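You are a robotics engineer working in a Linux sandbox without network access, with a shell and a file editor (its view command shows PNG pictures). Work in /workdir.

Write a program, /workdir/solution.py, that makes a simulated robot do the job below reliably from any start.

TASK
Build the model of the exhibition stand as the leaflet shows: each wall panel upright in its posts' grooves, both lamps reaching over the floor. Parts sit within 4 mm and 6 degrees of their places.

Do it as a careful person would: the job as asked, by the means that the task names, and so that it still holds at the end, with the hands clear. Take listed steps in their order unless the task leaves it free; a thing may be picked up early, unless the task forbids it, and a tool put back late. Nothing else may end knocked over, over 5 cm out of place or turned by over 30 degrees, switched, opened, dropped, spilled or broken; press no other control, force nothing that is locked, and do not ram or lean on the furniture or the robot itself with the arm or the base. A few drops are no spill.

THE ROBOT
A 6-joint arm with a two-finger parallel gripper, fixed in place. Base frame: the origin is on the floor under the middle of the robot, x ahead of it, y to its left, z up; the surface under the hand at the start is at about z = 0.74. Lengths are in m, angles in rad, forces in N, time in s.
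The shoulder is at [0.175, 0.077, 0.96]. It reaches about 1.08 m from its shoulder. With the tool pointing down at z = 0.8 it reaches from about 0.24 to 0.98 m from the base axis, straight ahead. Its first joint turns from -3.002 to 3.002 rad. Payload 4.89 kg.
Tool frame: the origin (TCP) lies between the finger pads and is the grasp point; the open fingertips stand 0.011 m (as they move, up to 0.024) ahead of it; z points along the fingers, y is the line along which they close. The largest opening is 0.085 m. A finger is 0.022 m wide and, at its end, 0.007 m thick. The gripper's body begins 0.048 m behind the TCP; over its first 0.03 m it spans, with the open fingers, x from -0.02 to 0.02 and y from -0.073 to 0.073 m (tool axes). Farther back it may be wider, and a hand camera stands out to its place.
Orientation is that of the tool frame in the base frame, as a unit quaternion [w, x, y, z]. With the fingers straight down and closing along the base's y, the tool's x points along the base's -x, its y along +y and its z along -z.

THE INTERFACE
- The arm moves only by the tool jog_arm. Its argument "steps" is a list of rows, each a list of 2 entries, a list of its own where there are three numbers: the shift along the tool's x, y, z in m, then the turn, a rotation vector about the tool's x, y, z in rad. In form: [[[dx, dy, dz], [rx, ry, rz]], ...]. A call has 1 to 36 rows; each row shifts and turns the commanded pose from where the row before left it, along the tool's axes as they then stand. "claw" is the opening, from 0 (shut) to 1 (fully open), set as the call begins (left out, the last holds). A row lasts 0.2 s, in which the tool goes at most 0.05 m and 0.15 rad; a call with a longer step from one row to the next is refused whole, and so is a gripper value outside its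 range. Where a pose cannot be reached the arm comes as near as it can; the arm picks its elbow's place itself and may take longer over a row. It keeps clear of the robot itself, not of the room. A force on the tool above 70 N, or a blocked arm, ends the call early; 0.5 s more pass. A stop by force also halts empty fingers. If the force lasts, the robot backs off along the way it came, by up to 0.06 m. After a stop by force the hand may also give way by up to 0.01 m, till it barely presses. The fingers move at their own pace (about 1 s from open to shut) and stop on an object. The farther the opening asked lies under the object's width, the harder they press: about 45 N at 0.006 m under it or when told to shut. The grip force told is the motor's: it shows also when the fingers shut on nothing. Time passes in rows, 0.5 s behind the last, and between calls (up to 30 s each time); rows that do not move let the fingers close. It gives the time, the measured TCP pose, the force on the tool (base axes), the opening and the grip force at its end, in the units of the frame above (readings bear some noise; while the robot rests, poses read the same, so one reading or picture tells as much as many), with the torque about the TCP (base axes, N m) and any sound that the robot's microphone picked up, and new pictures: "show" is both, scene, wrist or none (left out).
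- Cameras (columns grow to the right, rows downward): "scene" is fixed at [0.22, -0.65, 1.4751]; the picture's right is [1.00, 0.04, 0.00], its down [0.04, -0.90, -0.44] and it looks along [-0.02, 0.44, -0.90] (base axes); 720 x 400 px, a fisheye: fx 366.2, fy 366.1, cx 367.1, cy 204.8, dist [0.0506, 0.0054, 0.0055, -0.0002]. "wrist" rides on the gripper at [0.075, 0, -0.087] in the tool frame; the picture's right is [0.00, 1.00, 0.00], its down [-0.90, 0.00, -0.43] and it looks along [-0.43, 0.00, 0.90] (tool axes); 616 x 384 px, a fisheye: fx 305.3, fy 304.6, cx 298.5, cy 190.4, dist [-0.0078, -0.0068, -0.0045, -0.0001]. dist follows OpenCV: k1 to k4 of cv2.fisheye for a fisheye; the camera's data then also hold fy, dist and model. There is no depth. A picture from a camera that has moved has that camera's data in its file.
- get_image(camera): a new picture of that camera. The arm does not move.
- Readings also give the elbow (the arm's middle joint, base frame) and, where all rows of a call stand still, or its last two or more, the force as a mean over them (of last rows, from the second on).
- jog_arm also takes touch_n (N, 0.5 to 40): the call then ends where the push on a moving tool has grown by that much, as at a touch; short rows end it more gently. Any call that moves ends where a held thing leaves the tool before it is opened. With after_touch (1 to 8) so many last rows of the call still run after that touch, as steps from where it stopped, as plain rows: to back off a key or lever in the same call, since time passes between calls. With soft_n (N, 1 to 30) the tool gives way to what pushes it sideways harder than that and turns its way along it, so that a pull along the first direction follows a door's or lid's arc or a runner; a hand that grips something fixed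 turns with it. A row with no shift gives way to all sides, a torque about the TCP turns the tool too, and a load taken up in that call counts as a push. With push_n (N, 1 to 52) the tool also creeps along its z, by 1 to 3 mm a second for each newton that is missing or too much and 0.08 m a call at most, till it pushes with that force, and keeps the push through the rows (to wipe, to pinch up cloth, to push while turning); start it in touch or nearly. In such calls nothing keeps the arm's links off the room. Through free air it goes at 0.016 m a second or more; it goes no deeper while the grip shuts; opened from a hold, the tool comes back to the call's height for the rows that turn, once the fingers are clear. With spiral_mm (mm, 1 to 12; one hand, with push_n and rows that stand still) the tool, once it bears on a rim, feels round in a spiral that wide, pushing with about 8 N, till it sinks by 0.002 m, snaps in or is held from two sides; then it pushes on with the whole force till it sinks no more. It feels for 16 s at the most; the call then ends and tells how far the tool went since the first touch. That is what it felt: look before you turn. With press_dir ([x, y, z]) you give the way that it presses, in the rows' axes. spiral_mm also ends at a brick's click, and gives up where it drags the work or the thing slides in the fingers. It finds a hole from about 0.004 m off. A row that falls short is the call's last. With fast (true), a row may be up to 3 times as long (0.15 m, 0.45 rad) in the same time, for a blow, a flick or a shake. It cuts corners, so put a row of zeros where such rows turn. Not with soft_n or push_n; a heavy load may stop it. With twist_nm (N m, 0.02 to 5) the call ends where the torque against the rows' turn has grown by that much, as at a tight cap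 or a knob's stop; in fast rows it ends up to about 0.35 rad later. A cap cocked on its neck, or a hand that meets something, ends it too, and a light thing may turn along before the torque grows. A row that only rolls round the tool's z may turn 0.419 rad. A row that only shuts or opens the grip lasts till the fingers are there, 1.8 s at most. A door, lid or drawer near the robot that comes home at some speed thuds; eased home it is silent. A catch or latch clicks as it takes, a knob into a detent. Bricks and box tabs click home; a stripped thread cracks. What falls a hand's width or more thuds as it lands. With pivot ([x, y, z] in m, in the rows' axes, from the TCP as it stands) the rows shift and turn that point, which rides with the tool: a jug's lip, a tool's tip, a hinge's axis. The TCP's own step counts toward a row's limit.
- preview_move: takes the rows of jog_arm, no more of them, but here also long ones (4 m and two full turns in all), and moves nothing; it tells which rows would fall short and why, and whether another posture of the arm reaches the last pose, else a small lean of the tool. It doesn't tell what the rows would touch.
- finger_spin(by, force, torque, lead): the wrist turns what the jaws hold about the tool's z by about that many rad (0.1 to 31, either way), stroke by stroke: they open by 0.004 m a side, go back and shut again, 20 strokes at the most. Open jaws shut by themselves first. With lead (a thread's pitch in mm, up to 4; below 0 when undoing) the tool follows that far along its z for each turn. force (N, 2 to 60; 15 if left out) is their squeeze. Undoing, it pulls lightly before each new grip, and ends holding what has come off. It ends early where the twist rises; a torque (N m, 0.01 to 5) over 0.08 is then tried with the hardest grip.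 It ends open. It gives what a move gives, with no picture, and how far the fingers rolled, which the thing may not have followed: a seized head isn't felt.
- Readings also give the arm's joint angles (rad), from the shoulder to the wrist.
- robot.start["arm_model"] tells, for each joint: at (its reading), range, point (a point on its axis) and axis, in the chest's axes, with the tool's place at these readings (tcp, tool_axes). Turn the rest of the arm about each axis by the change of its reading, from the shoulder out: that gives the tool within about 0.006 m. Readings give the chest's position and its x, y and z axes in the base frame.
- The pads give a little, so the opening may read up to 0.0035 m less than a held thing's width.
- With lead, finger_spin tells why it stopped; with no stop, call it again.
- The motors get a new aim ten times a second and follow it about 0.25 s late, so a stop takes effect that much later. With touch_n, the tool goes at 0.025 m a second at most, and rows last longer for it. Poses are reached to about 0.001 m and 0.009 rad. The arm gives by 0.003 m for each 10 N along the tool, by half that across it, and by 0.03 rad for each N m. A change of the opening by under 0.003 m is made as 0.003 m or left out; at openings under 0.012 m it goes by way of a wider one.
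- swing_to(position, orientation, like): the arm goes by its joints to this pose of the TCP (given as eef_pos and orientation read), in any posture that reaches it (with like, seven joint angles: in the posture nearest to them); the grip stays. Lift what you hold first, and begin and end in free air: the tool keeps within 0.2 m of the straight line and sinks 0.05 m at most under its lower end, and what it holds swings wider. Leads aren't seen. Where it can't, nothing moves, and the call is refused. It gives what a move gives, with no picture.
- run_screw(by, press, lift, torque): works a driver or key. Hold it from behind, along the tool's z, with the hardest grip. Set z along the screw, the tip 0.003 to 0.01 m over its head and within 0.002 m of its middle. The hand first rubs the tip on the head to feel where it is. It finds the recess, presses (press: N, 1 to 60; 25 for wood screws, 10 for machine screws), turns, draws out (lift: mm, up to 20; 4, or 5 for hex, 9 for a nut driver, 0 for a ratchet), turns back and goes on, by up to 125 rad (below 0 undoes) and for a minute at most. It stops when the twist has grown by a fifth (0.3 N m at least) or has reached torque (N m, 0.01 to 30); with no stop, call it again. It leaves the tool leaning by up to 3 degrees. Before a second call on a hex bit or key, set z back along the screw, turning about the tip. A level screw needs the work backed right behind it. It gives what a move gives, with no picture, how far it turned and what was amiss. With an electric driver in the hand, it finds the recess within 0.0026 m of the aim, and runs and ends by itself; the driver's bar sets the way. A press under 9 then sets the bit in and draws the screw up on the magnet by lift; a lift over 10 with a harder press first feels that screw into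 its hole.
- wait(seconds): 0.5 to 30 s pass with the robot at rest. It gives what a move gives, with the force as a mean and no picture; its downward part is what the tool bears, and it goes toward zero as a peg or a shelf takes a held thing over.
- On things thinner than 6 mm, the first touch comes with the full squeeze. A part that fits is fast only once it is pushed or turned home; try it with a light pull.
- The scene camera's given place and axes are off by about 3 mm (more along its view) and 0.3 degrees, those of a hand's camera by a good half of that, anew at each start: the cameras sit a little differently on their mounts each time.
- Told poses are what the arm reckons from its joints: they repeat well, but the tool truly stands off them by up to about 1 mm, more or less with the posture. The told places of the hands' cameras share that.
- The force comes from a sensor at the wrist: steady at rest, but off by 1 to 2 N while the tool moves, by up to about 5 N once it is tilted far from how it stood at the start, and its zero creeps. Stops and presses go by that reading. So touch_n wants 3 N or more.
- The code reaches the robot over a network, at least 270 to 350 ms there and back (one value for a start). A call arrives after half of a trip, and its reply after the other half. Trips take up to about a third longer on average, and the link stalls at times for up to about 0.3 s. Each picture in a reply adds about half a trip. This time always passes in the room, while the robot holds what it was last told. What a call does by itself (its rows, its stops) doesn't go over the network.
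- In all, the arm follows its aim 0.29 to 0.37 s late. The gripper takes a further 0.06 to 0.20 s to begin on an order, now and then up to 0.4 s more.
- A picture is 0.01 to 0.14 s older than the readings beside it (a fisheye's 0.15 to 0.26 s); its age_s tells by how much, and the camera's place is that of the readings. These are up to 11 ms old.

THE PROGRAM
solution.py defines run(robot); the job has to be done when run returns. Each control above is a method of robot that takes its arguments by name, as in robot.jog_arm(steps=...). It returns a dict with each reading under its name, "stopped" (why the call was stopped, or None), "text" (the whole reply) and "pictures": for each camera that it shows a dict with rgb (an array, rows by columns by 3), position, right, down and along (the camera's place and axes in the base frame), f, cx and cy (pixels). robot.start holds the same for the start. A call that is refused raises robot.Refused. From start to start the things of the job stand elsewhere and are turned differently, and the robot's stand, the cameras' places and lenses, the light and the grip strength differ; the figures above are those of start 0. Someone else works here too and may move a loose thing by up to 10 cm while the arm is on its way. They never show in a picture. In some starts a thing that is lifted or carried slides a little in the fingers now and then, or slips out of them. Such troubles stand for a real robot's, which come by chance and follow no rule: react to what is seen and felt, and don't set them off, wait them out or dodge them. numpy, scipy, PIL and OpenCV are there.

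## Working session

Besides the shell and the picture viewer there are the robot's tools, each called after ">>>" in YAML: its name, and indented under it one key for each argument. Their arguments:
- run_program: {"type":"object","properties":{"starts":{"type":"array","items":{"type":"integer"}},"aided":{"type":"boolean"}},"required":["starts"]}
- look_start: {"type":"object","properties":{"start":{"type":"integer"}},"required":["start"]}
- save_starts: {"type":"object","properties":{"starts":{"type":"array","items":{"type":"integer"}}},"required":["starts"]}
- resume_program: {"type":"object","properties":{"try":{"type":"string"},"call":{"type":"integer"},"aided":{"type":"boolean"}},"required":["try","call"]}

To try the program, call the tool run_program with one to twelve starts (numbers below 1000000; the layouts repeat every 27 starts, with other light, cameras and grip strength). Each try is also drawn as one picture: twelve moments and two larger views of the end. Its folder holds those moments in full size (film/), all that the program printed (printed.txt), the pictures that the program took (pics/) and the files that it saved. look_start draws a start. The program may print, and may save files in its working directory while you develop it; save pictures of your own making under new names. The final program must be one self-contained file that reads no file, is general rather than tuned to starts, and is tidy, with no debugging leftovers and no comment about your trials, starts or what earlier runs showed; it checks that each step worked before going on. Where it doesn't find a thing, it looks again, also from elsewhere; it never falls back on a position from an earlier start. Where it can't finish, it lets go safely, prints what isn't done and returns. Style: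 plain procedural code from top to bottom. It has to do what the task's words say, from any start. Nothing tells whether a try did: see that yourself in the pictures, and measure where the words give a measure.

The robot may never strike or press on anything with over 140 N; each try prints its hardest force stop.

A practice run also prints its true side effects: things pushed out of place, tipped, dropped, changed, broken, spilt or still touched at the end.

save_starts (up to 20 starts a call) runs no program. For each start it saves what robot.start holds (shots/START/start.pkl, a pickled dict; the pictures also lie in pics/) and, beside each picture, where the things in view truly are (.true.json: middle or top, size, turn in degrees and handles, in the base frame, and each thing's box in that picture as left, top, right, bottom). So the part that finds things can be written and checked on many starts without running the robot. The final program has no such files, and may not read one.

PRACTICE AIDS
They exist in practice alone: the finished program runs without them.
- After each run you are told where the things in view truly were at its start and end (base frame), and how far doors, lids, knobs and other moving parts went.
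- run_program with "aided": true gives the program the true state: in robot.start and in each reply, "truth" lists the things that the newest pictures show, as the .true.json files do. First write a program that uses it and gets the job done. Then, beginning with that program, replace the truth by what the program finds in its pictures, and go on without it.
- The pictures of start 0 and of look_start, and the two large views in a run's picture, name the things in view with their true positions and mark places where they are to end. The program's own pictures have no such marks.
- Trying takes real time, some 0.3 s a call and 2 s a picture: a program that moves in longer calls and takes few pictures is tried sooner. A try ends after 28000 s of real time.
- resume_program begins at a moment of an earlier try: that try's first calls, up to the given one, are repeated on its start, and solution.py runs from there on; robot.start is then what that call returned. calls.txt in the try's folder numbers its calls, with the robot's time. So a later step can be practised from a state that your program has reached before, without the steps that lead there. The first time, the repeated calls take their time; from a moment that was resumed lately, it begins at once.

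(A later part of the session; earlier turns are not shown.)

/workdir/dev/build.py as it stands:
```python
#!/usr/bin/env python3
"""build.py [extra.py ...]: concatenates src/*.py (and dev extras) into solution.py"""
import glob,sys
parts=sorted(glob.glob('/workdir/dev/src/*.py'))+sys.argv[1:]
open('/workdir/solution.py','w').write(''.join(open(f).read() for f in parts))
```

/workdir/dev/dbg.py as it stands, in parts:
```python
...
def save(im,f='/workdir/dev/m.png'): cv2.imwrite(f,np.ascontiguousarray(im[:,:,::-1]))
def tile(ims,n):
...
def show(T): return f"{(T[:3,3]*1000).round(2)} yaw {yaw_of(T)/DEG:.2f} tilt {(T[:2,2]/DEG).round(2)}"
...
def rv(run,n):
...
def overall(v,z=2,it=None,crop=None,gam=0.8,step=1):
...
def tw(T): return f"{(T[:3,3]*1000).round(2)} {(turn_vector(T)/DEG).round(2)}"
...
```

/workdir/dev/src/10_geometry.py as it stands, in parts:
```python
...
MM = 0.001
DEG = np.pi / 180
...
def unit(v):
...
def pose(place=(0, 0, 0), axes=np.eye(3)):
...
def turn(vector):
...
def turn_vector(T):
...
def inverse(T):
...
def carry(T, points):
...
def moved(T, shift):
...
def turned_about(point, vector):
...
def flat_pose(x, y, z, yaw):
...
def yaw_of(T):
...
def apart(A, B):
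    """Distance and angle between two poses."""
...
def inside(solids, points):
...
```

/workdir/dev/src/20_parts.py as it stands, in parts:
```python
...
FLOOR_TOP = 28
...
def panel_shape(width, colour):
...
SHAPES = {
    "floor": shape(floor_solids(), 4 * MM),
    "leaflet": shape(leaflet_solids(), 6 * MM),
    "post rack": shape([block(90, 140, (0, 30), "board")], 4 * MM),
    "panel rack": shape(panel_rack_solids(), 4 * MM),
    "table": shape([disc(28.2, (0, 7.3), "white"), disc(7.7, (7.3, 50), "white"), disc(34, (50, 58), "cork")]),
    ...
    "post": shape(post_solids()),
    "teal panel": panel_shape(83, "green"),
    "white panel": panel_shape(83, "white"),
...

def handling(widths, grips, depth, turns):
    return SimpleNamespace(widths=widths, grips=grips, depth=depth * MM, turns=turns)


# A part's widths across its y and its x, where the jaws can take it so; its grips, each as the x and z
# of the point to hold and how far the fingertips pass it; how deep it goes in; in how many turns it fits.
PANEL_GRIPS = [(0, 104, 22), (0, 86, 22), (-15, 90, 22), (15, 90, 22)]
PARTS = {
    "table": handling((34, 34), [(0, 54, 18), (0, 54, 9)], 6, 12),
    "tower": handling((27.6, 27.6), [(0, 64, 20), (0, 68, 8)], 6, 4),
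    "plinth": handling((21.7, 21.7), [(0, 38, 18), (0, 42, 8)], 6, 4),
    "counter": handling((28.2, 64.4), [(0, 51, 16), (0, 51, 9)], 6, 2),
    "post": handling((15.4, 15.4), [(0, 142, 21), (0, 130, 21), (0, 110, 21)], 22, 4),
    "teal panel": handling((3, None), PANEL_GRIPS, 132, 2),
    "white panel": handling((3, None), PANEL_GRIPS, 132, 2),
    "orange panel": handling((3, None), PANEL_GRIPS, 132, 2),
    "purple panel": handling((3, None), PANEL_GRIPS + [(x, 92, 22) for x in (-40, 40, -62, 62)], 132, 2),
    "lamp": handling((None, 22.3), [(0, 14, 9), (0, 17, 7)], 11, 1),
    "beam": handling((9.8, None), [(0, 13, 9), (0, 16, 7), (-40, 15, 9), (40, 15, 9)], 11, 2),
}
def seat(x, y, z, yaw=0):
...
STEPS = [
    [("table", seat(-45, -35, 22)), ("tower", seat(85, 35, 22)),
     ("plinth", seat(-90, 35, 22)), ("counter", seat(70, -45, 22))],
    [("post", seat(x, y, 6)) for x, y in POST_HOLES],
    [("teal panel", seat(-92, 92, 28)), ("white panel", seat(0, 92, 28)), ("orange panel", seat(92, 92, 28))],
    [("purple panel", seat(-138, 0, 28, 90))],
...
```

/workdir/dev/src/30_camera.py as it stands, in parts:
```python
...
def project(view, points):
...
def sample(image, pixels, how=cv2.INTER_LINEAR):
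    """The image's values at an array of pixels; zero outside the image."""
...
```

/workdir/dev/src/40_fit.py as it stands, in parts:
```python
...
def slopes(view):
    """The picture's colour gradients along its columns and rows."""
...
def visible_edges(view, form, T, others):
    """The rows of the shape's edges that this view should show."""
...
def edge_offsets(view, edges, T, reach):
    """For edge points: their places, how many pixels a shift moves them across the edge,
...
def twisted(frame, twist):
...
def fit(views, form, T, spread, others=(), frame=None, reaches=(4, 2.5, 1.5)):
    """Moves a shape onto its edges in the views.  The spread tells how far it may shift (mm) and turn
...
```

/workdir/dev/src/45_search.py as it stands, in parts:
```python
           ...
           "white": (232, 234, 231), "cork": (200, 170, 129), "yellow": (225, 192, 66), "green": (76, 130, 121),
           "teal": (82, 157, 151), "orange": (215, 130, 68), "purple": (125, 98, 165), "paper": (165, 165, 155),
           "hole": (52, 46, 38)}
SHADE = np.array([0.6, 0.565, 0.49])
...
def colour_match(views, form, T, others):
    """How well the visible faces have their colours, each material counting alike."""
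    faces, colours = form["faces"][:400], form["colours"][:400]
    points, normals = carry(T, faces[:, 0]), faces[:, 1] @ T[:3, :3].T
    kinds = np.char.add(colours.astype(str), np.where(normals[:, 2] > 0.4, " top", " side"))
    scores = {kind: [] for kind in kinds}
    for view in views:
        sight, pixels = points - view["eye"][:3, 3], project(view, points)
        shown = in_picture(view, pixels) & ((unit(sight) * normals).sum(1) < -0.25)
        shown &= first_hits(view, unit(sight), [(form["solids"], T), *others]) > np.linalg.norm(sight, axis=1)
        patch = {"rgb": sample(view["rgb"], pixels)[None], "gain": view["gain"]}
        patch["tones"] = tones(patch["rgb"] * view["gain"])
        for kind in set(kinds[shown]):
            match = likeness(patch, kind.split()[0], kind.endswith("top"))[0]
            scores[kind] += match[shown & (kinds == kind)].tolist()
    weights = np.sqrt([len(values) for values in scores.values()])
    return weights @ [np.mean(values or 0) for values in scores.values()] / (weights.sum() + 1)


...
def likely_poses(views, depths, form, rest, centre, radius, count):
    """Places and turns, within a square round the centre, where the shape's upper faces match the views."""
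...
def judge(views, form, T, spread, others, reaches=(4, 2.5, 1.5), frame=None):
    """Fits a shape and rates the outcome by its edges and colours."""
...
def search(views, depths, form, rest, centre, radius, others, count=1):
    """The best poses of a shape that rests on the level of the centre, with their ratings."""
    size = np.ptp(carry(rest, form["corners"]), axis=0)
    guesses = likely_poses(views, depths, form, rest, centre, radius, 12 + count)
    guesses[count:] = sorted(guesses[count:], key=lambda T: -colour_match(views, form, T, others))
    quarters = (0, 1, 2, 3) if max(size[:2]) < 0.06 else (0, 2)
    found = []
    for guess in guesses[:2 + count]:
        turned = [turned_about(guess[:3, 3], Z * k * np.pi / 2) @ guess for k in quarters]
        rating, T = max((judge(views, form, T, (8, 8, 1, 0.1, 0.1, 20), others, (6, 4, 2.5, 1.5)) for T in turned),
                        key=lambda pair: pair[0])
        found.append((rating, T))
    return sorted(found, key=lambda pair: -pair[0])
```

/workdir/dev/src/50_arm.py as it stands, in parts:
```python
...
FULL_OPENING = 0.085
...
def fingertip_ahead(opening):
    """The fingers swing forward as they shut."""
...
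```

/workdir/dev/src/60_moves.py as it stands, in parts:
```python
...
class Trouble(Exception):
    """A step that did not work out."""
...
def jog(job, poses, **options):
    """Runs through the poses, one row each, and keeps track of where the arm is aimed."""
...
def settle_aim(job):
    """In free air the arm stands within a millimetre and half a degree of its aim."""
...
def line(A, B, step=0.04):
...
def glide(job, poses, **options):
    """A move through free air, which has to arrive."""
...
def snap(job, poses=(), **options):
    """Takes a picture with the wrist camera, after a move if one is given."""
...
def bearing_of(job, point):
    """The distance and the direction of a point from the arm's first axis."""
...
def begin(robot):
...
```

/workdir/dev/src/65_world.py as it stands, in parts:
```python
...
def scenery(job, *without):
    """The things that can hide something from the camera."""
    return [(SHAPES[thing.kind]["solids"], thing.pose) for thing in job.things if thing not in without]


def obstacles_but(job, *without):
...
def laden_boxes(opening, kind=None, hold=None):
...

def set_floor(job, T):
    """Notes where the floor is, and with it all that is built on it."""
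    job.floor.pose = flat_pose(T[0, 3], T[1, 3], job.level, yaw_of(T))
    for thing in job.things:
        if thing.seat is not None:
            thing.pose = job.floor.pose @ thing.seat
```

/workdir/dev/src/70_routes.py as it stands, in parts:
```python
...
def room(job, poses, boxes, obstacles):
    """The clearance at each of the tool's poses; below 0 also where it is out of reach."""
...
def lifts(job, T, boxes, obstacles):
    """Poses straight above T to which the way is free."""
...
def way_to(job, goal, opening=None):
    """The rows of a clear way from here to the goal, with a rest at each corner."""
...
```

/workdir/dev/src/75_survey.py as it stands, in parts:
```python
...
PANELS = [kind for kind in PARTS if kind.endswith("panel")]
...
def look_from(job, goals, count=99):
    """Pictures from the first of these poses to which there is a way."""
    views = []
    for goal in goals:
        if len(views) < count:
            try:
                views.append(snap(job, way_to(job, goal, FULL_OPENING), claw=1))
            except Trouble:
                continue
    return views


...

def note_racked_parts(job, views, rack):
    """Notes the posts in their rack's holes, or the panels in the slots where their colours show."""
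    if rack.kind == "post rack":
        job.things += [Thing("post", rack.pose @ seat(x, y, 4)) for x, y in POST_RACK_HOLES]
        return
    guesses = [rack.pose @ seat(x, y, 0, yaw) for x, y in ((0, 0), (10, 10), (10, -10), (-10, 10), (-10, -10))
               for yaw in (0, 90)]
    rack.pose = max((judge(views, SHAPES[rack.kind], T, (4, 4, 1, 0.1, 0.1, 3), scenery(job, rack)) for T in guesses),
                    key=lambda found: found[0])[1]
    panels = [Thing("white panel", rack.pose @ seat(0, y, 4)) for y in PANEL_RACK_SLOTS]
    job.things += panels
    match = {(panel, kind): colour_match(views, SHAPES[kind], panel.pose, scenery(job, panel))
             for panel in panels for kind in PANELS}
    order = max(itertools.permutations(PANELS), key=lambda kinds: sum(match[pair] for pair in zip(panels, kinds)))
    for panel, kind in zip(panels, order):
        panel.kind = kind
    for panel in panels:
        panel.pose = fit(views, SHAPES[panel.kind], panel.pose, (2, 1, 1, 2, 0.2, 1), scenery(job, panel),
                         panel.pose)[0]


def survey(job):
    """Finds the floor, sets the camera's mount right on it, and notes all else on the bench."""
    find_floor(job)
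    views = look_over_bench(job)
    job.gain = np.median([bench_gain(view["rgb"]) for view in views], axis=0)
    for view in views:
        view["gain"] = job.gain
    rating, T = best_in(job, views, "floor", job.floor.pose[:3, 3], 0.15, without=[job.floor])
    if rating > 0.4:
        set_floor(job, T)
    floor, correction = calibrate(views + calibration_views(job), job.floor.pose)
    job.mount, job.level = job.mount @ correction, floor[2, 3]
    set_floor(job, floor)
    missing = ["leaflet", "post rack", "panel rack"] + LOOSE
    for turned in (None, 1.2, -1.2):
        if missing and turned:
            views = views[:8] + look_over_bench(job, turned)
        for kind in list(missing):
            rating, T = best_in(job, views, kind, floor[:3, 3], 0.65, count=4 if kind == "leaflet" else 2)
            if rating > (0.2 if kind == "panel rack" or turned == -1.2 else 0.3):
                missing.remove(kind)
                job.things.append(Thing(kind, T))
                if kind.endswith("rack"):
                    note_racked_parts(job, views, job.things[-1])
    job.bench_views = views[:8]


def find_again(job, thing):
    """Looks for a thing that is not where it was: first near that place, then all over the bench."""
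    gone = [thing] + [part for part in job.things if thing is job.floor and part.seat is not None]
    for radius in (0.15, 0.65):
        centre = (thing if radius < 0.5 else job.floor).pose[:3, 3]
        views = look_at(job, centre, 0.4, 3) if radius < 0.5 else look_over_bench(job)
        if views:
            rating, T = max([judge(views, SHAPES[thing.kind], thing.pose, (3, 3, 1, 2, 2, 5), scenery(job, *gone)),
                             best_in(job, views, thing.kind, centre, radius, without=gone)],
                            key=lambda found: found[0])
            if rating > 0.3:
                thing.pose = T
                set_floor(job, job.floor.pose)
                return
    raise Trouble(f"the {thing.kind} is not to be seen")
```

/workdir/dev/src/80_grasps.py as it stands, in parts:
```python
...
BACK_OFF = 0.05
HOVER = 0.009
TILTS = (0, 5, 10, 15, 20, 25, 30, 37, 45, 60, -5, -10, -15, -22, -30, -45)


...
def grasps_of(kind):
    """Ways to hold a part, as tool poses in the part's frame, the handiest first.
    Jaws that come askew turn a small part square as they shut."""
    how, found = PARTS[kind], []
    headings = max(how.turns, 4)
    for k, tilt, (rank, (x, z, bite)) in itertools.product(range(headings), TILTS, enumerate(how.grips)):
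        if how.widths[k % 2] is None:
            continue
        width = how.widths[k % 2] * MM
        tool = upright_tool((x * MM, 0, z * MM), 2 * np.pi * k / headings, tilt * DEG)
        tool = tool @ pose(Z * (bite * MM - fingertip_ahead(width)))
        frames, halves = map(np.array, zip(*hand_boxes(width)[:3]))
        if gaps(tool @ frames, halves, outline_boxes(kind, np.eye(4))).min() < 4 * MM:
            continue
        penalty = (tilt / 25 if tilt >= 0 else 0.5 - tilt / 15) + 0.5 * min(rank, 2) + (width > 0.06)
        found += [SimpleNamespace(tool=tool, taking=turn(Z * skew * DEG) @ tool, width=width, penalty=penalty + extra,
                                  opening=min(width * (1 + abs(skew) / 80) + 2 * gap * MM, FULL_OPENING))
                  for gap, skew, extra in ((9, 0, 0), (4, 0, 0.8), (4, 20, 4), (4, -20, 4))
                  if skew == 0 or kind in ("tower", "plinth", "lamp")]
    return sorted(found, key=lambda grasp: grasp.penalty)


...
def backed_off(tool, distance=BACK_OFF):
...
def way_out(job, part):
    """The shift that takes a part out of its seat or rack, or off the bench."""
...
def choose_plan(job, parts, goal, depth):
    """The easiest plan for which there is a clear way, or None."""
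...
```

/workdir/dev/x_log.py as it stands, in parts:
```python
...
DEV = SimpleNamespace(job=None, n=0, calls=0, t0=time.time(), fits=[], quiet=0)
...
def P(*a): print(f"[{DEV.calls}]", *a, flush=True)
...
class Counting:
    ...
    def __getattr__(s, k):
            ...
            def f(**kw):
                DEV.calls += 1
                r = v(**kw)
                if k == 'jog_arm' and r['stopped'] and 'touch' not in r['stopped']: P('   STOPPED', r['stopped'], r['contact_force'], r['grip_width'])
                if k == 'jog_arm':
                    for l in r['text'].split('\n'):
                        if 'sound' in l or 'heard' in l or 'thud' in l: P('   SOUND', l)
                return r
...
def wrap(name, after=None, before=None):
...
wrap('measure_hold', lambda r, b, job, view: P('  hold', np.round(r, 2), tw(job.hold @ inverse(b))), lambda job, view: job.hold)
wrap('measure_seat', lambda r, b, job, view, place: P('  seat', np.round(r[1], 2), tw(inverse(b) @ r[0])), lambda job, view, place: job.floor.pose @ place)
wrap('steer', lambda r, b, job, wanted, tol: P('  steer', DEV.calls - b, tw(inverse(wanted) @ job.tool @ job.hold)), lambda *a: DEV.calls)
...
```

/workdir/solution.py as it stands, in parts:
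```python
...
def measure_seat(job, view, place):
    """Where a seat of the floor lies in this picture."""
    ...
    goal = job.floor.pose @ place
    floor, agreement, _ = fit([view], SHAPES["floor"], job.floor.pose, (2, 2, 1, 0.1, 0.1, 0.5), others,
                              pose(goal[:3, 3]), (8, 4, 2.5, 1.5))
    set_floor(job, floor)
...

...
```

View /workdir/dev/m.png

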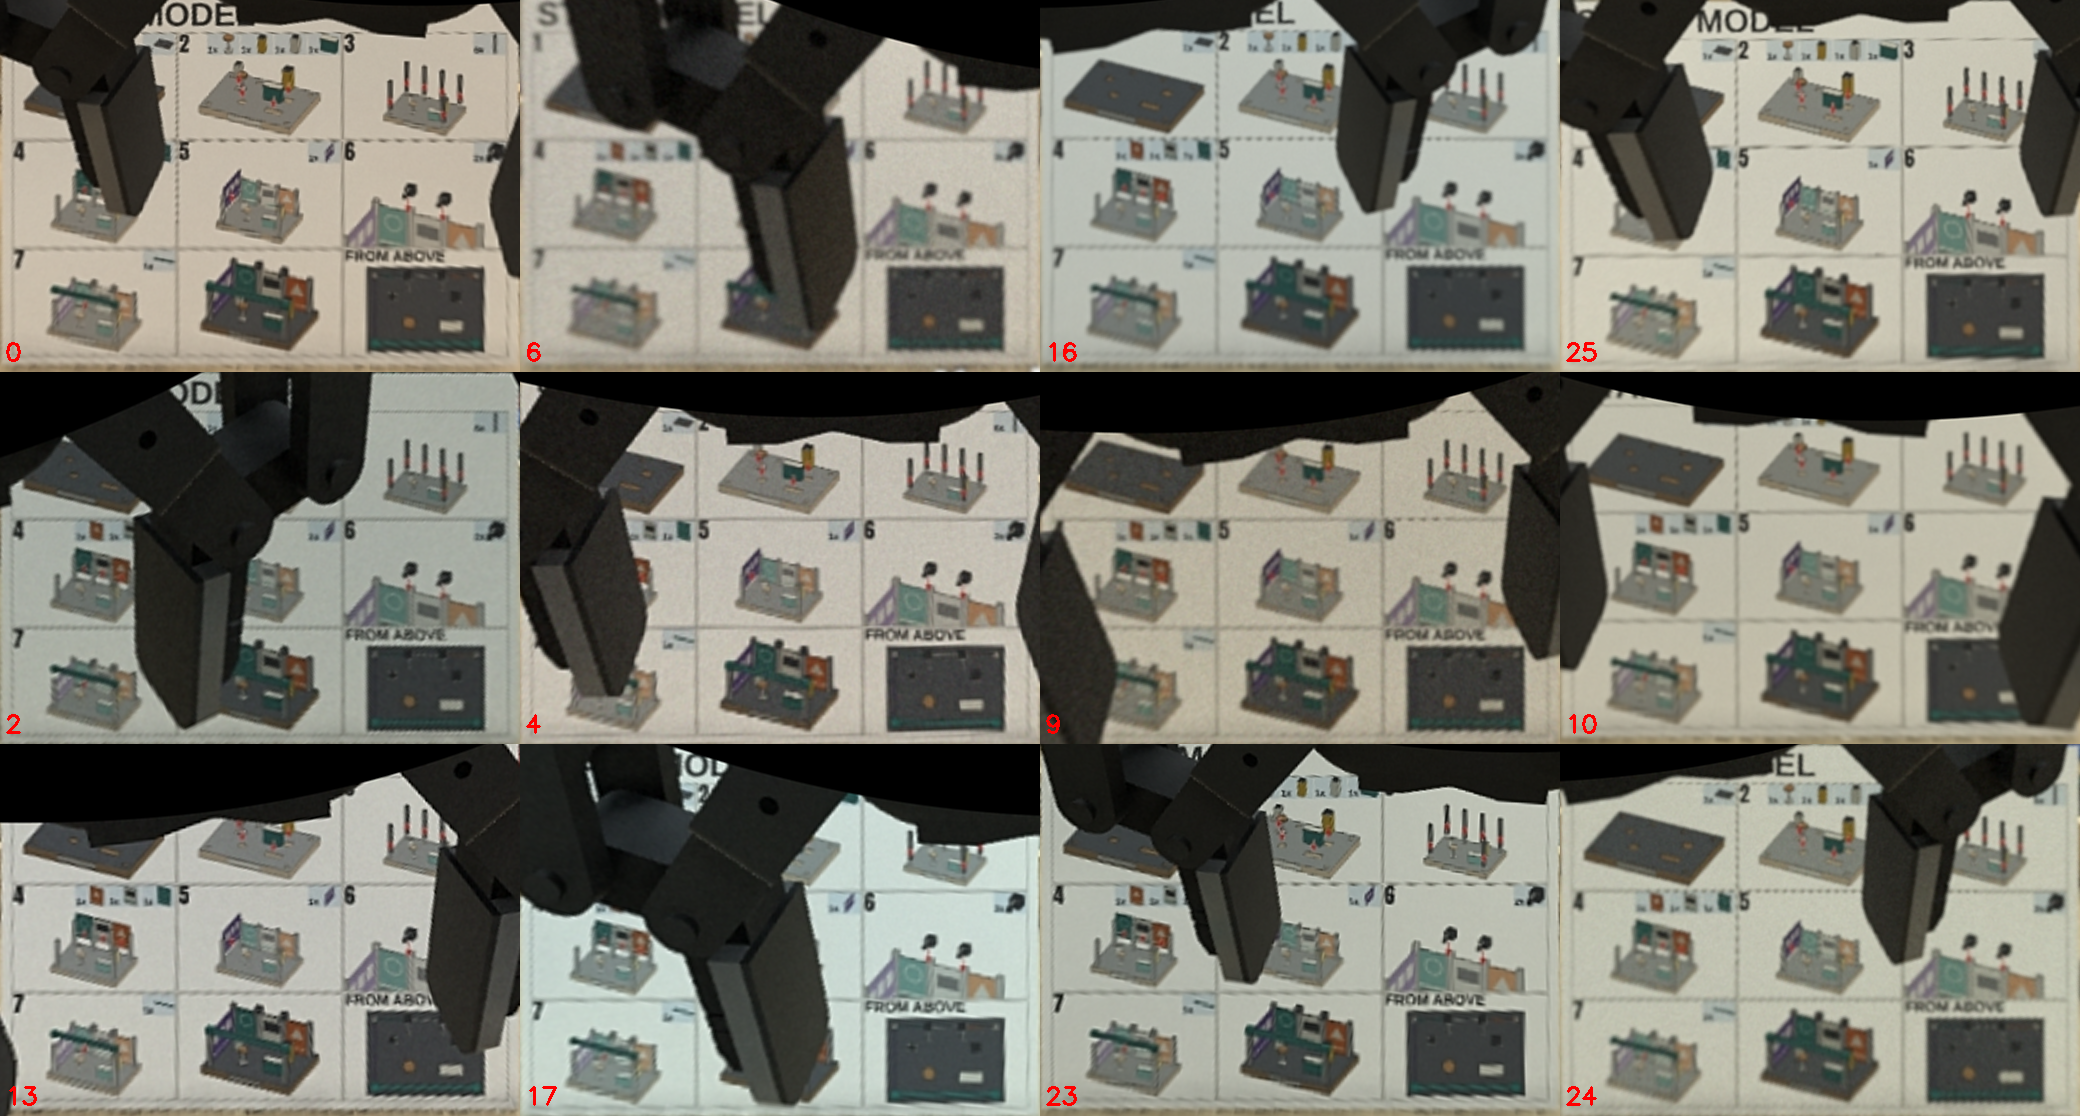

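```bash
cd /workdir/dev; python3 - <<'EOF'
def sub(f,a,b):
    s=open(f).read(); assert s.count(a)==1,(f,a,s.count(a)); open(f,'w').write(s.replace(a,b))
# parts
sub('src/20_parts.py','"teal panel": panel_shape(83, "green")','"teal panel": panel_shape(83, "jade")')
sub('src/20_parts.py','''def handling(widths, grips, depth, turns):
    return SimpleNamespace(widths=widths, grips=grips, depth=depth * MM, turns=turns)
''','''def handling(widths, grips, depth, turns, end=0):
    return SimpleNamespace(widths=widths, grips=grips, depth=depth * MM, turns=turns, end=end * MM)
''')
sub('src/20_parts.py','''how deep it goes in; in how many turns it fits.
''','''how deep it goes in; in how many turns it fits;
# and for a long part, how far along its x the camera has to stand to see its end.
''')
s=open('src/20_parts.py').read()
s=s.replace('PANEL_GRIPS, 132, 2)','PANEL_GRIPS, 132, 2, 50)')
s=s.replace('handling((3, None), PANEL_GRIPS + [(x, 92, 22) for x in (-40, 40, -62, 62)], 132, 2)','handling((3, None), [(x, z, 22) for z in (104, 88) for x in (-35, 35, 0, -62, 62)], 132, 2, 96)')
s=s.replace('[(0, 13, 9), (0, 16, 7), (-40, 15, 9), (40, 15, 9)], 11, 2)','[(x, z, 9) for z in (13, 17) for x in (-60, 60, 0)], 11, 2, 127)')
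open('src/20_parts.py','w').write(s)
sub('src/45_search.py','''"teal": (82, 157, 151), "orange"''','''"teal": (82, 157, 151), "jade": (78, 146, 138), "orange"''')
sub('src/45_search.py','''"purple": (125, 98, 165), "paper": (165, 165, 155),
           "hole"''','''"purple": (125, 98, 165),
           "paper": (165, 165, 155), "hole"''')
sub('src/45_search.py','''    """How well the visible faces have their colours, each material counting alike."""''','''    """How well the visible faces have their colours, each material counting alike.  Metal mirrors on its sides."""''')
sub('src/45_search.py','for kind in set(kinds[shown]):','for kind in set(kinds[shown]) - {"metal side"}:')
sub('src/45_search.py','''    guesses = likely_poses(views, depths, form, rest, centre, radius, 12 + count)
''','''    guesses = [T for T in likely_poses(views, depths, form, rest, centre, radius, 12 + count)
               if not any(inside(solids, carry(inverse(U) @ T, [Z * 5 * MM])) for solids, U in others)]
''')
# survey
sub('src/75_survey.py','''                views.append(snap(job, way_to(job, goal, FULL_OPENING), claw=1))''','''                views.append(snap(job, way_to(job, goal, FULL_OPENING), **({} if job.held else {"claw": 1})))''')
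sub('src/75_survey.py','''    guesses = [rack.pose @ seat(x, y, 0, yaw) for x, y in ((0, 0), (10, 10), (10, -10), (-10, 10), (-10, -10))
               for yaw in (0, 90)]
    rack.pose = max((judge(views, SHAPES[rack.kind], T, (4, 4, 1, 0.1, 0.1, 3), scenery(job, rack)) for T in guesses),
                    key=lambda found: found[0])[1]
''','')
sub('src/75_survey.py','''def note_racked_parts(''','''def best_nearby(job, views, kind, T):
    """A nearly square rack is easily taken a quarter turn wrong, so it is fitted again from several starts."""
    guesses = [T @ seat(x, y, 0, yaw) for x, y in ((0, 0), (10, 10), (10, -10), (-10, 10), (-10, -10))
               for yaw in (0, 90)]
    return max((judge(views, SHAPES[kind], T, (4, 4, 1, 0.1, 0.1, 3), scenery(job)) for T in guesses),
               key=lambda found: found[0])


def note_racked_parts(''')
sub('src/75_survey.py','''            if rating > (0.2 if kind == "panel rack" or turned == -1.2 else 0.3):''','''            if kind == "panel rack" and rating:
                rating, T = best_nearby(job, views, kind, T)
            if rating > (0.2 if turned == -1.2 else 0.28):''')
# grasps
sub('src/80_grasps.py','''HOVER = 0.009
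''','''HOVER = 0.009
CAMERA_PLACE = (0.075, 0, -0.087)
''')
sub('src/80_grasps.py','''        penalty = (tilt / 25 if tilt >= 0 else 0.5 - tilt / 15) + 0.5 * min(rank, 2) + (width > 0.06)
''','''        blind = abs(carry(tool, CAMERA_PLACE)[0]) < how.end
        penalty = (tilt / 25 if tilt >= 0 else 0.5 - tilt / 15) + 0.25 * rank + (width > 0.06) + 2.5 * blind
''')
EOF
cat > src/85_handle.py <<'EOF'


# ---------------------------------------------------------------- taking a part

def claw_for(opening):
    return float(np.clip(opening / FULL_OPENING, 0, 1))


def feel(job, goal, force, step, **options):
    """Goes straight to the goal and stops at a touch.  Tells whether it arrived."""
    return jog(job, line(job.aim, goal, step), touch_n=force, **options)


def close_look(job, part, view):
    """The rating and the pose of a part in a close picture."""
    spread = (2, 2, 1, 3, 0.3, 2) if part.kind in PANELS else (3, 3, 1, 0.7, 0.7, 6)
    return judge([view], SHAPES[part.kind], part.pose, spread, scenery(job, part), (10, 6, 3, 1.5), part.pose)


def approach(job, part, grasp):
    """Brings the open fingers before the part and makes sure that it is still there."""
    for least in (0.35, 0.2):
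        view = snap(job, way_to(job, backed_off(part.pose @ grasp.taking), grasp.opening), claw=claw_for(grasp.opening))
        rating, T = close_look(job, part, view)
        if rating > least:
            part.pose = T
            return
        was = part.pose
        find_again(job, part)
        if np.abs(carry(was, SHAPES[part.kind]["corners"]).mean(0)
                  - carry(part.pose, SHAPES[part.kind]["corners"]).mean(0)).max() > 3 * MM:
            break
        part.pose = was
    raise Trouble(f"the {part.kind} was not where it had been")


def take(job, plan):
    """Grasps the plan's part and lifts it out."""
    part, grasp = plan.part, plan.grasp
    approach(job, part, grasp)
    target = part.pose @ grasp.taking
    glide(job, line(job.aim, backed_off(target, BACK_OFF - 0.005)))
    if not feel(job, target, 5, 4 * MM):
        glide(job, line(job.aim, backed_off(target), 0.01))
        raise Trouble(f"the fingers met something on their way to the {part.kind}")
    settle_aim(job)
    jog(job, [job.aim], claw=0)
    if abs(job.width - grasp.width) > min(2.5 * MM, grasp.width / 2):
        jog(job, [job.aim], claw=claw_for(grasp.opening))
        glide(job, line(job.aim, backed_off(target), 0.01))
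        raise Trouble(f"the fingers did not get the {part.kind}")
    offset = inverse(target) @ job.tool
    job.held, job.grasp = part, grasp
    job.hold = inverse(grasp.tool @ pose(offset[:3, 3] * (1, 0, 1)) @ turn(turn_vector(offset) * Y))
    shift, part.seat = way_out(job, part), None
    glide(job, line(job.aim, moved(job.aim, shift), 0.008))


# ---------------------------------------------------------------- measuring a held part and its seat

def likeliest_slide(view, form, T, pinch):
    """The shift and turn between the pads that lays most of a held shape's edges on edges of the picture."""
    points, leverage, _, _ = edge_offsets(view, visible_edges(view, form, T, []), T, 1)
    telling = 1 - (unit(leverage) @ pinch[:3, 1]) ** 2
    chosen = np.argsort(-telling * np.random.default_rng(0).uniform(0.5, 1, len(points)))[:60]
    points, normals = carry(inverse(pinch), points[chosen]), unit(leverage[chosen])
    across = unit(project(view, carry(pinch, points) + 1e-5 * normals) - project(view, carry(pinch, points)))
    shifts = np.array(list(itertools.product(np.arange(-8, 8.1, 0.8), [0], np.arange(-4, 12.1, 0.8)))) * MM
    found = []
    for angle in np.arange(-12, 12.1, 0.4) * DEG:
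        pixels = project(view, carry(pinch, carry(turn(Y * angle), points) + shifts[:, None]))
        slope = sum(sample(image, pixels) * across[:, k, None] for k, image in enumerate(slopes(view)))
        merit = np.minimum(np.linalg.norm(slope, axis=2) / 10, 1) @ unit(telling[chosen] + 0.1) ** 2
        merit -= 0.025 * np.linalg.norm(shifts, axis=1) / MM + 0.012 * abs(angle) / DEG
        found.append((merit.max(), np.r_[shifts[merit.argmax()], Y * angle]))
    return twisted(pinch, max(found, key=lambda pair: pair[0])[1]) @ T


def measure_hold(job, view):
    """Measures how the held part sits between the fingers; gives the share of its edges that agree."""
    form, pinch = SHAPES[job.held.kind], job.tool @ pose(Z * (fingertip_ahead(job.width) - 0.008))
    T = fit([view], form, job.tool @ job.hold, (0.3, 0.6, 0.3, 0.2, 0.1, 0.2), frame=pinch)[0]
    T = likeliest_slide(view, form, T, pinch)
    T, agreement, _ = fit([view], form, T, (1, 0.3, 1, 0.1, 0.7, 0.1), frame=pinch, reaches=(2.5, 1.5, 1.5))
    job.hold = inverse(job.tool) @ T
    return agreement


def measure_floor(job, view, place):
    """Sets the floor's pose right for the neighbourhood of a seat; False if the picture does not bear it out."""
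    floor, agreement, _ = fit([view], SHAPES["floor"], job.floor.pose, (2, 2, 1, 0.1, 0.1, 0.5),
                              scenery(job, job.floor), pose((job.floor.pose @ place)[:3, 3]), (8, 4, 2.5, 1.5))
    if agreement > 0.5:
        job.floor.pose = floor
        settle_parts(job)
    return agreement > 0.5


def measure_seat(job, view, kind, place):
    """Where a seat lies in this picture, going by the tops of the posts that are to bear the part."""
    goal, top = job.floor.pose @ place, SHAPES["post"]["high"] * Z
    shifts = []
    for post in job.things:
        if post.kind == "post" and post.seat is not None and place[2, 3] > (FLOOR_TOP - 1) * MM:
            along, across, _ = np.abs((inverse(place) @ post.seat)[:3, 3])
            if along < SHAPES[kind]["high"][0] + 8 * MM and across < 8 * MM:
                T = fit([view], SHAPES["post"], post.pose, (0.6, 0.6, 0.3, 0.2, 0.2, 1), scenery(job, post),
                        post.pose @ pose(top), (2.5, 1.5))[0]
                shifts.append(carry(T, top) - carry(post.pose, top))
    return moved(goal, np.mean(shifts or [Z], axis=0) * (1, 1, 0))


# ---------------------------------------------------------------- putting a part in

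def steer(job, wanted):
    """Brings the held part's underside to the wanted pose.  The arm moves by whole millimetres and
    half degrees, so a slight lean has to make up the fractions."""
    leans = list(itertools.product((0, -1, 1), (0, -1, 1), [0])) if PARTS[job.held.kind].end == 0 else [(0, 0, 0)]
    jog(job, line(job.aim, wanted @ inverse(job.hold), 0.005))
    for attempt in range(6):
        part = job.tool @ job.hold
        twist = turn_vector(wanted @ inverse(part)) / (0.5 * DEG)
        if np.abs((wanted - part)[:2, 3]).max() < (0.25 + 0.05 * attempt) * MM and abs(twist[2]) < 0.6:
            break
        options = []
        for lean in leans:
            T = turned_about(job.tool[:3, 3], (twist.round() + lean) * 0.5 * DEG) @ job.tool
            miss = (wanted - T @ job.hold)[:3, 3] / MM
            cost = np.linalg.norm((miss - miss.round())[:2]) + 0.06 * np.abs(lean).sum()
            options.append((cost, moved(T, (miss.round() + miss) / 2 * MM)))
        cost, T = min(options, key=lambda pair: pair[0])
        jog(job, [moved(T, job.chance.normal(0, MM, 3) * (cost > 0.3) * (1, 1, 0)), T])
    settle_aim(job)


def height_over(job, goal):
    """How far the held part's underside lies over the goal, at its lowest and at its highest."""
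    corners = SHAPES[job.held.kind]["corners"]
    heights = carry(job.tool @ job.hold, corners[corners[:, 2] < MM])[:, 2] - goal[2, 3]
    return heights.min(), heights.max()


def poke(job, goal, depth):
    """Lowers the held part straight down; True if it comes to sit at the goal.  A panel that catches on
    a post turns between the fingers before that can be felt, so its entry is checked in a picture."""
    def lower_to(height, force, step):
        return feel(job, moved(job.aim, Z * (height - height_over(job, goal)[1])), force, step)

    if depth > 0.015 and not lower_to(depth - 4 * MM, 4, MM):
        return False
    if job.held.kind in PANELS:
        measure_hold(job, snap(job))
        if height_over(job, goal)[1] > depth - 2 * MM:
            return False
    if depth > 0.015:
        lower_to(4 * MM, 7, 3 * MM)
    lower_to(-3 * MM, 5 if depth < 0.008 else 8, MM)
    return np.mean(height_over(job, goal)) < 2.5 * MM


def sighting_pose(job, goal, depth):
    """A tool pose just over the goal, and if there is room, so far aside that the part leaves it in view."""
    over = moved(goal, Z * depth) @ inverse(job.hold)
    boxes, obstacles = laden_boxes(job.width, job.held.kind, job.hold), obstacles_but(job, job.held)
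    aside = job.chance.choice((-1, 1)) * job.chance.uniform(0.015, 0.02) * (depth > 0.008)
    for side, height in ((aside, 0.02), (-aside, 0.02), (aside, HOVER), (-aside, HOVER), (0, 0.02), (0, HOVER)):
        T = moved(over, Z * height + side * over[:3, 1])
        if room(job, [T, moved(over, Z * height)], boxes, obstacles).min() > 4 * MM:
            break
    return T


def put_in(job, place):
    """Carries the held part to its seat and works it in, aiming a little differently at each try."""
    part = job.held
    depth = PARTS[part.kind].depth
    for attempt in range(14):
        sight = sighting_pose(job, job.floor.pose @ place, depth)
        if apart(job.aim, sight)[0] > 0.05:
            above = lifts(job, sight, laden_boxes(job.width, part.kind, job.hold), obstacles_but(job, part))
            glide(job, way_to(job, above[min(1, len(above) - 1)]))
        feel(job, sight, 5, 4 * MM)
        view = snap(job)
        measure_hold(job, view)
        if not measure_floor(job, view, place):
            find_again(job, job.floor)
            continue
        goal = measure_seat(job, view, part.kind, place)
        dither = np.r_[job.chance.normal(0, min(0.12 * attempt, 0.7) * MM, 2), 0]
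        glide(job, line(job.aim, moved(goal, Z * (depth + HOVER)) @ inverse(job.hold), 0.008))
        steer(job, moved(goal, Z * (depth + 3 * MM) + dither))
        if poke(job, goal, depth):
            return
        rise = depth + HOVER + 0.02 * PARTS[part.kind].end - height_over(job, goal)[0]
        glide(job, line(job.aim, moved(job.aim, Z * rise), 0.008))
    raise Trouble(f"the {part.kind} does not go in")


def let_go(job):
    """Opens the fingers a little and draws them off the part; gives a picture of it."""
    part, job.held = job.held, None
    part.pose = job.tool @ job.hold
    jog(job, [job.aim], claw=claw_for(job.grasp.opening))
    return snap(job, line(job.aim, backed_off(job.aim), 0.01))


def build_in(job, kind, place):
    parts = [thing for thing in job.things if thing.kind == kind and thing.seat is None]
    if not parts:
        raise Trouble(f"no {kind} has been found")
    plan = choose_plan(job, parts, job.floor.pose @ place, PARTS[kind].depth)
    if plan is None:
        raise Trouble(f"there is no way to bring the {kind} to its place")
    take(job, plan)
    put_in(job, place @ plan.spin)
    view = let_go(job)
    plan.part.seat = place @ plan.spin
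    settle_parts(job)
    measure_floor(job, view, plan.part.seat)
    close_look(job, plan.part, view)
EOF
python3 - <<'EOF'
def sub(f,a,b):
    s=open(f).read(); assert s.count(a)==1,(f,a,s.count(a)); open(f,'w').write(s.replace(a,b))
import os; os.chdir('/workdir/dev')
sub('src/65_world.py','''    """The things that can hide something from the camera."""
    return [(SHAPES[thing.kind]["solids"], thing.pose) for thing in job.things if thing not in without]
''','''    """The things that can hide something from the camera."""
    return [(SHAPES[thing.kind]["solids"], job.tool @ job.hold if thing is job.held else thing.pose)
            for thing in job.things if thing not in without]
''')
sub('src/65_world.py','''def set_floor(job, T):
    """Notes where the floor is, and with it all that is built on it."""
    job.floor.pose = flat_pose(T[0, 3], T[1, 3], job.level, yaw_of(T))
    for thing in job.things:
        if thing.seat is not None:
            thing.pose = job.floor.pose @ thing.seat
''','''def settle_parts(job):
    """What is built on the floor goes with it."""
    for thing in job.things:
        if thing.seat is not None:
            thing.pose = job.floor.pose @ thing.seat


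def set_floor(job, T):
    job.floor.pose = flat_pose(T[0, 3], T[1, 3], job.level, yaw_of(T))
    settle_parts(job)
''')
sub('src/85_handle.py','''    floor, agreement, _ = fit([view], SHAPES["floor"], job.floor.pose, (2, 2, 1, 0.1, 0.1, 0.5),
''','''    set_floor(job, job.floor.pose)
    floor, agreement, _ = fit([view], SHAPES["floor"], job.floor.pose, (2, 2, 1, 0.1, 0.1, 0.5),
''')
sub('x_log.py',"'touch' not in r['stopped']","'as much as was asked' not in r['stopped']")
s=open('x_log.py').read()
i=s.index("wrap('measure_seat'")
s=s[:i]+'''wrap('measure_floor', lambda r, b, job, view, place: P('  floor', r, round(DEV.agree, 2), tw(inverse(b) @ job.floor.pose @ place)), lambda job, view, place: job.floor.pose @ place)
wrap('measure_seat', lambda r, b, job, view, kind, place: place[2, 3] > 0.027 and P('  seat', tw(inverse(job.floor.pose @ place) @ r)))
wrap('steer', lambda r, b, job, wanted: P('  steer', DEV.calls - b, tw(inverse(wanted) @ job.tool @ job.hold)), lambda *a: DEV.calls)
wrap('poke', lambda r, b, job, goal, depth: P('  POKE', job.held.kind, r, tw(inverse(goal) @ job.tool @ job.hold), job.reply['contact_force']))
def _fit(r, b, *a, **k): DEV.agree = r[1]
wrap('fit', _fit)
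wrap('best_nearby', lambda r, b, *a: P('  nearby', round(r[0], 2), show(r[1])))
'''
open('x_log.py','w').write(s)
EOF
cat > t25.py <<'EOF'
from dbg import *
import time
ims=[]
for n in (35,61,86,117,133,271,277,289,301,307):
    v=rv('015',n); k=[k for k,T,h in v['things'] if h][0]
    if n<=271: h0=v['hold']
    job=SimpleNamespace(held=SimpleNamespace(kind=k),tool=v['tool'],hold=h0,width=v['opening'])
    t=time.time(); a=measure_hold(job,v); print(n,k,round(a,2),tw(job.hold@inverse(h0)),round(time.time()-t,2))
    ims.append(overall(v,2,it=[(k,v['tool']@job.hold)],crop=(200,50,400,384)))
save(tile(ims,5))
EOF
python3 t25.py
```

```text
35 plinth 0.66 [1.35 0.39 0.13] [-0.03  0.13  0.02] 0.27
61 tower 0.67 [1.13 0.56 0.71] [0.   0.1  0.03] 0.24
86 table 0.74 [1.1  0.38 0.88] [-0.01 -0.29 -0.  ] 0.28
117 counter 0.86 [0.09 0.51 0.77] [ 0.15  0.4  -0.05] 0.25
133 post 0.75 [0.44 0.66 0.75] [ 0.09 -0.03 -0.01] 0.26
271 teal panel 0.89 [1.76 0.48 0.44] [-0.02 -0.43  0.08] 0.24
277 teal panel 0.82 [ 5.04  0.45 -0.74] [-0.06 -8.22  0.05] 0.23
289 teal panel 0.8 [ 6.8   0.44 -1.25] [  0.08 -12.55  -0.05] 0.23
301 teal panel 0.74 [ 2.08  0.43 -0.92] [  0.13 -11.05   0.06] 0.25
307 teal panel 0.64 [-1.09  0.32 -1.23] [ 0.13 -6.25  0.02] 0.23
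```

View /workdir/dev/m.png

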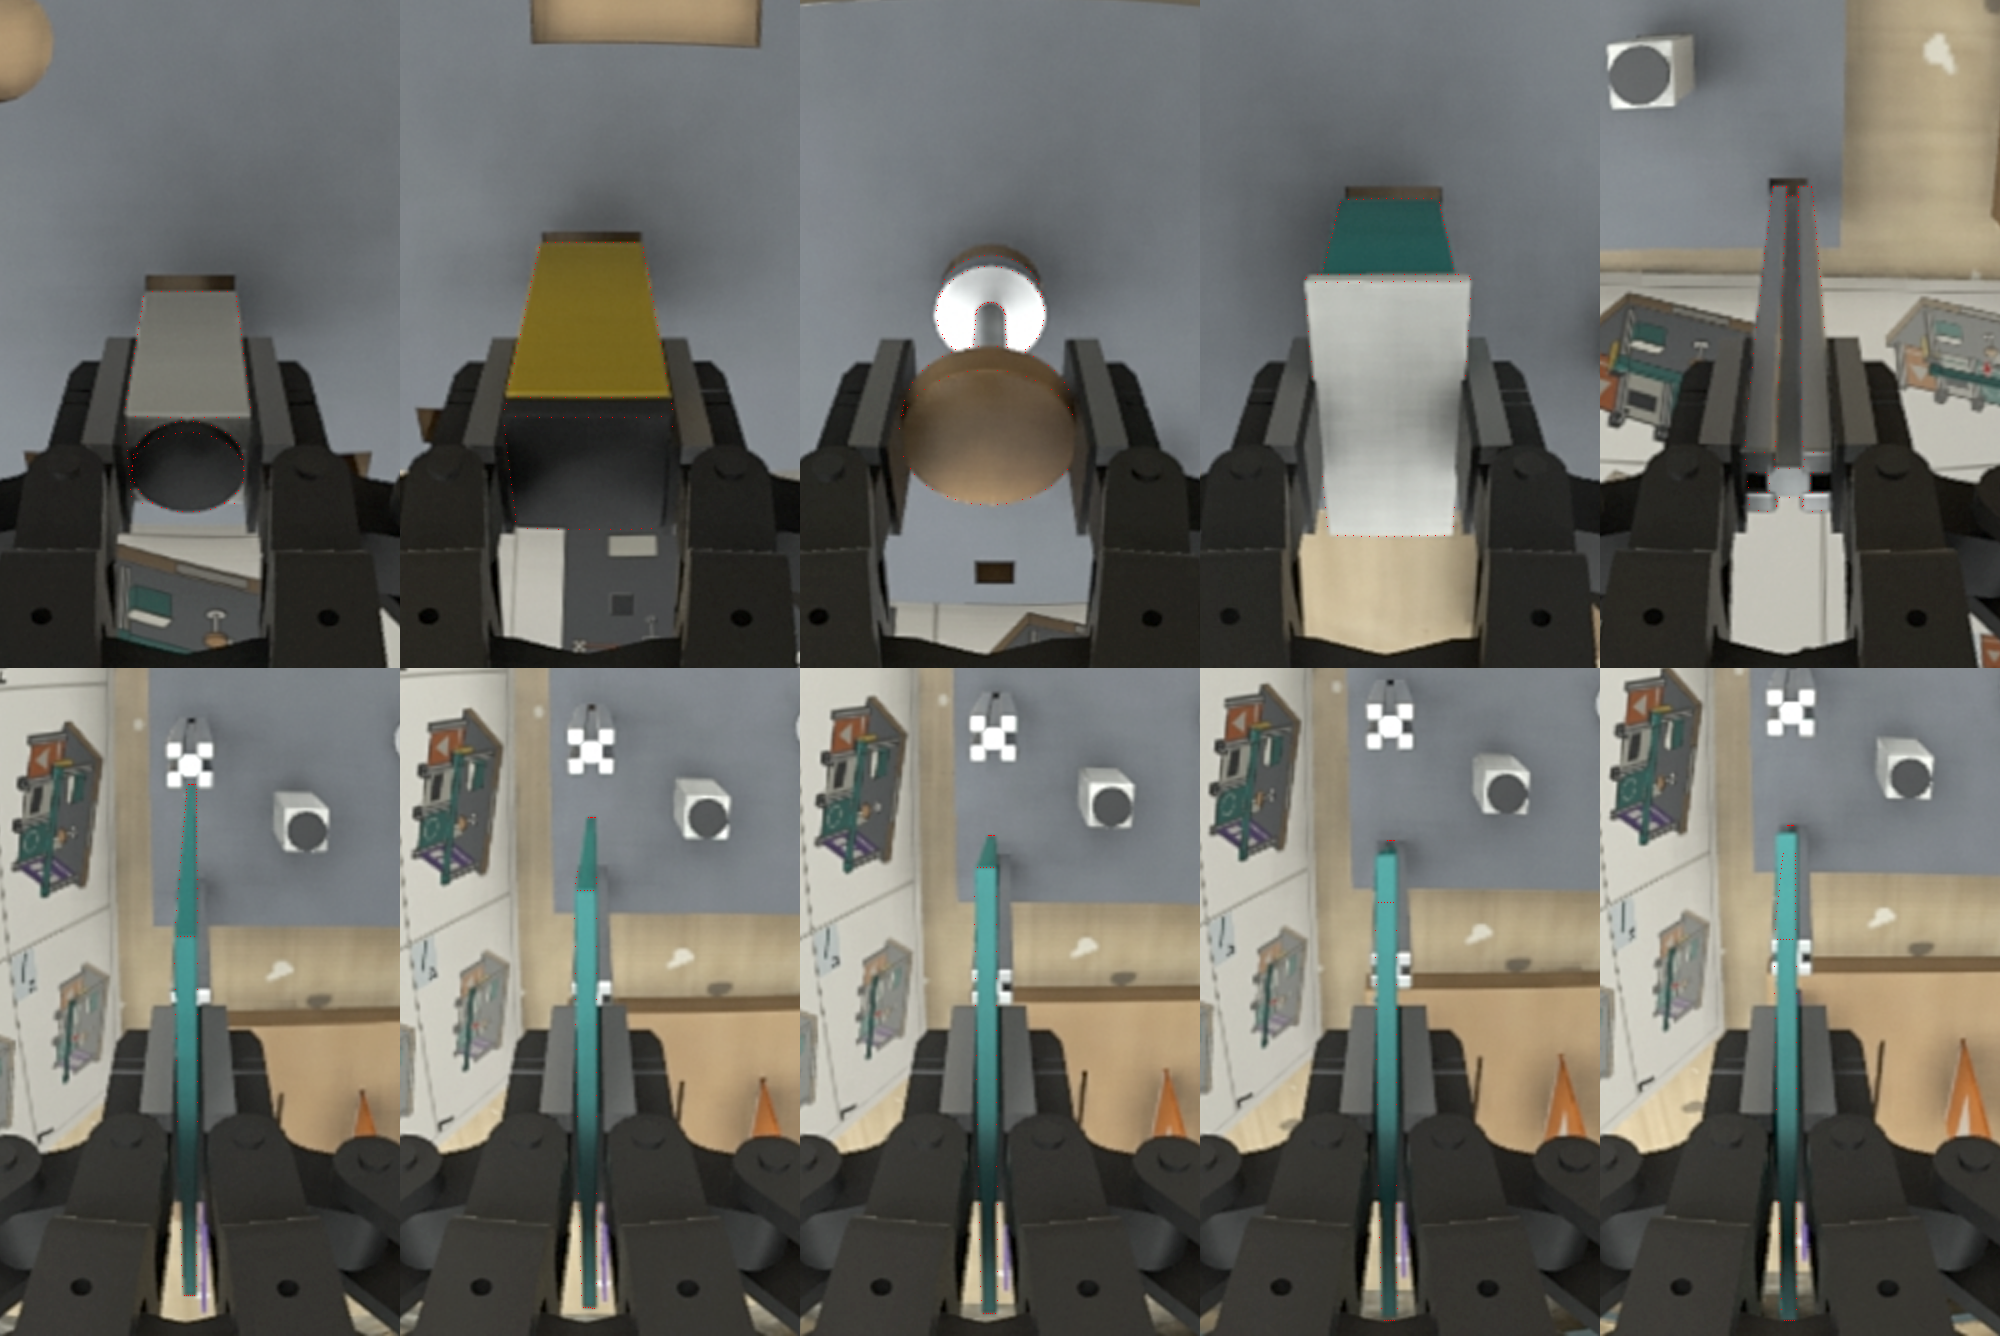

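```bash
cd /workdir/dev; cat > x_run1.py <<'EOF'

def run(robot):
    robot = Counting(robot)
    job = begin(robot)
    survey(job)
    DEV.job = job
    for step in STEPS:
        for kind, place in sorted(step, key=lambda pair: -bearing_of(job, (job.floor.pose @ pair[1])[:3, 3])[0]):
            for attempt in range(3):
                try:
                    build_in(job, kind, place)
                    break
                except Trouble as e:
                    if job.held:
                        robot.jog_arm(steps=[[[0,0,0],[0,0,0]]], show='both'); return
    snap(job, way_to(job, moved(job.aim, Z*0.1)))
    for k in range(12): print()
    P('done', round(time.time() - DEV.t0))
EOF
python3 build.py x_log.py x_run1.py
```

```text
(no output)
```

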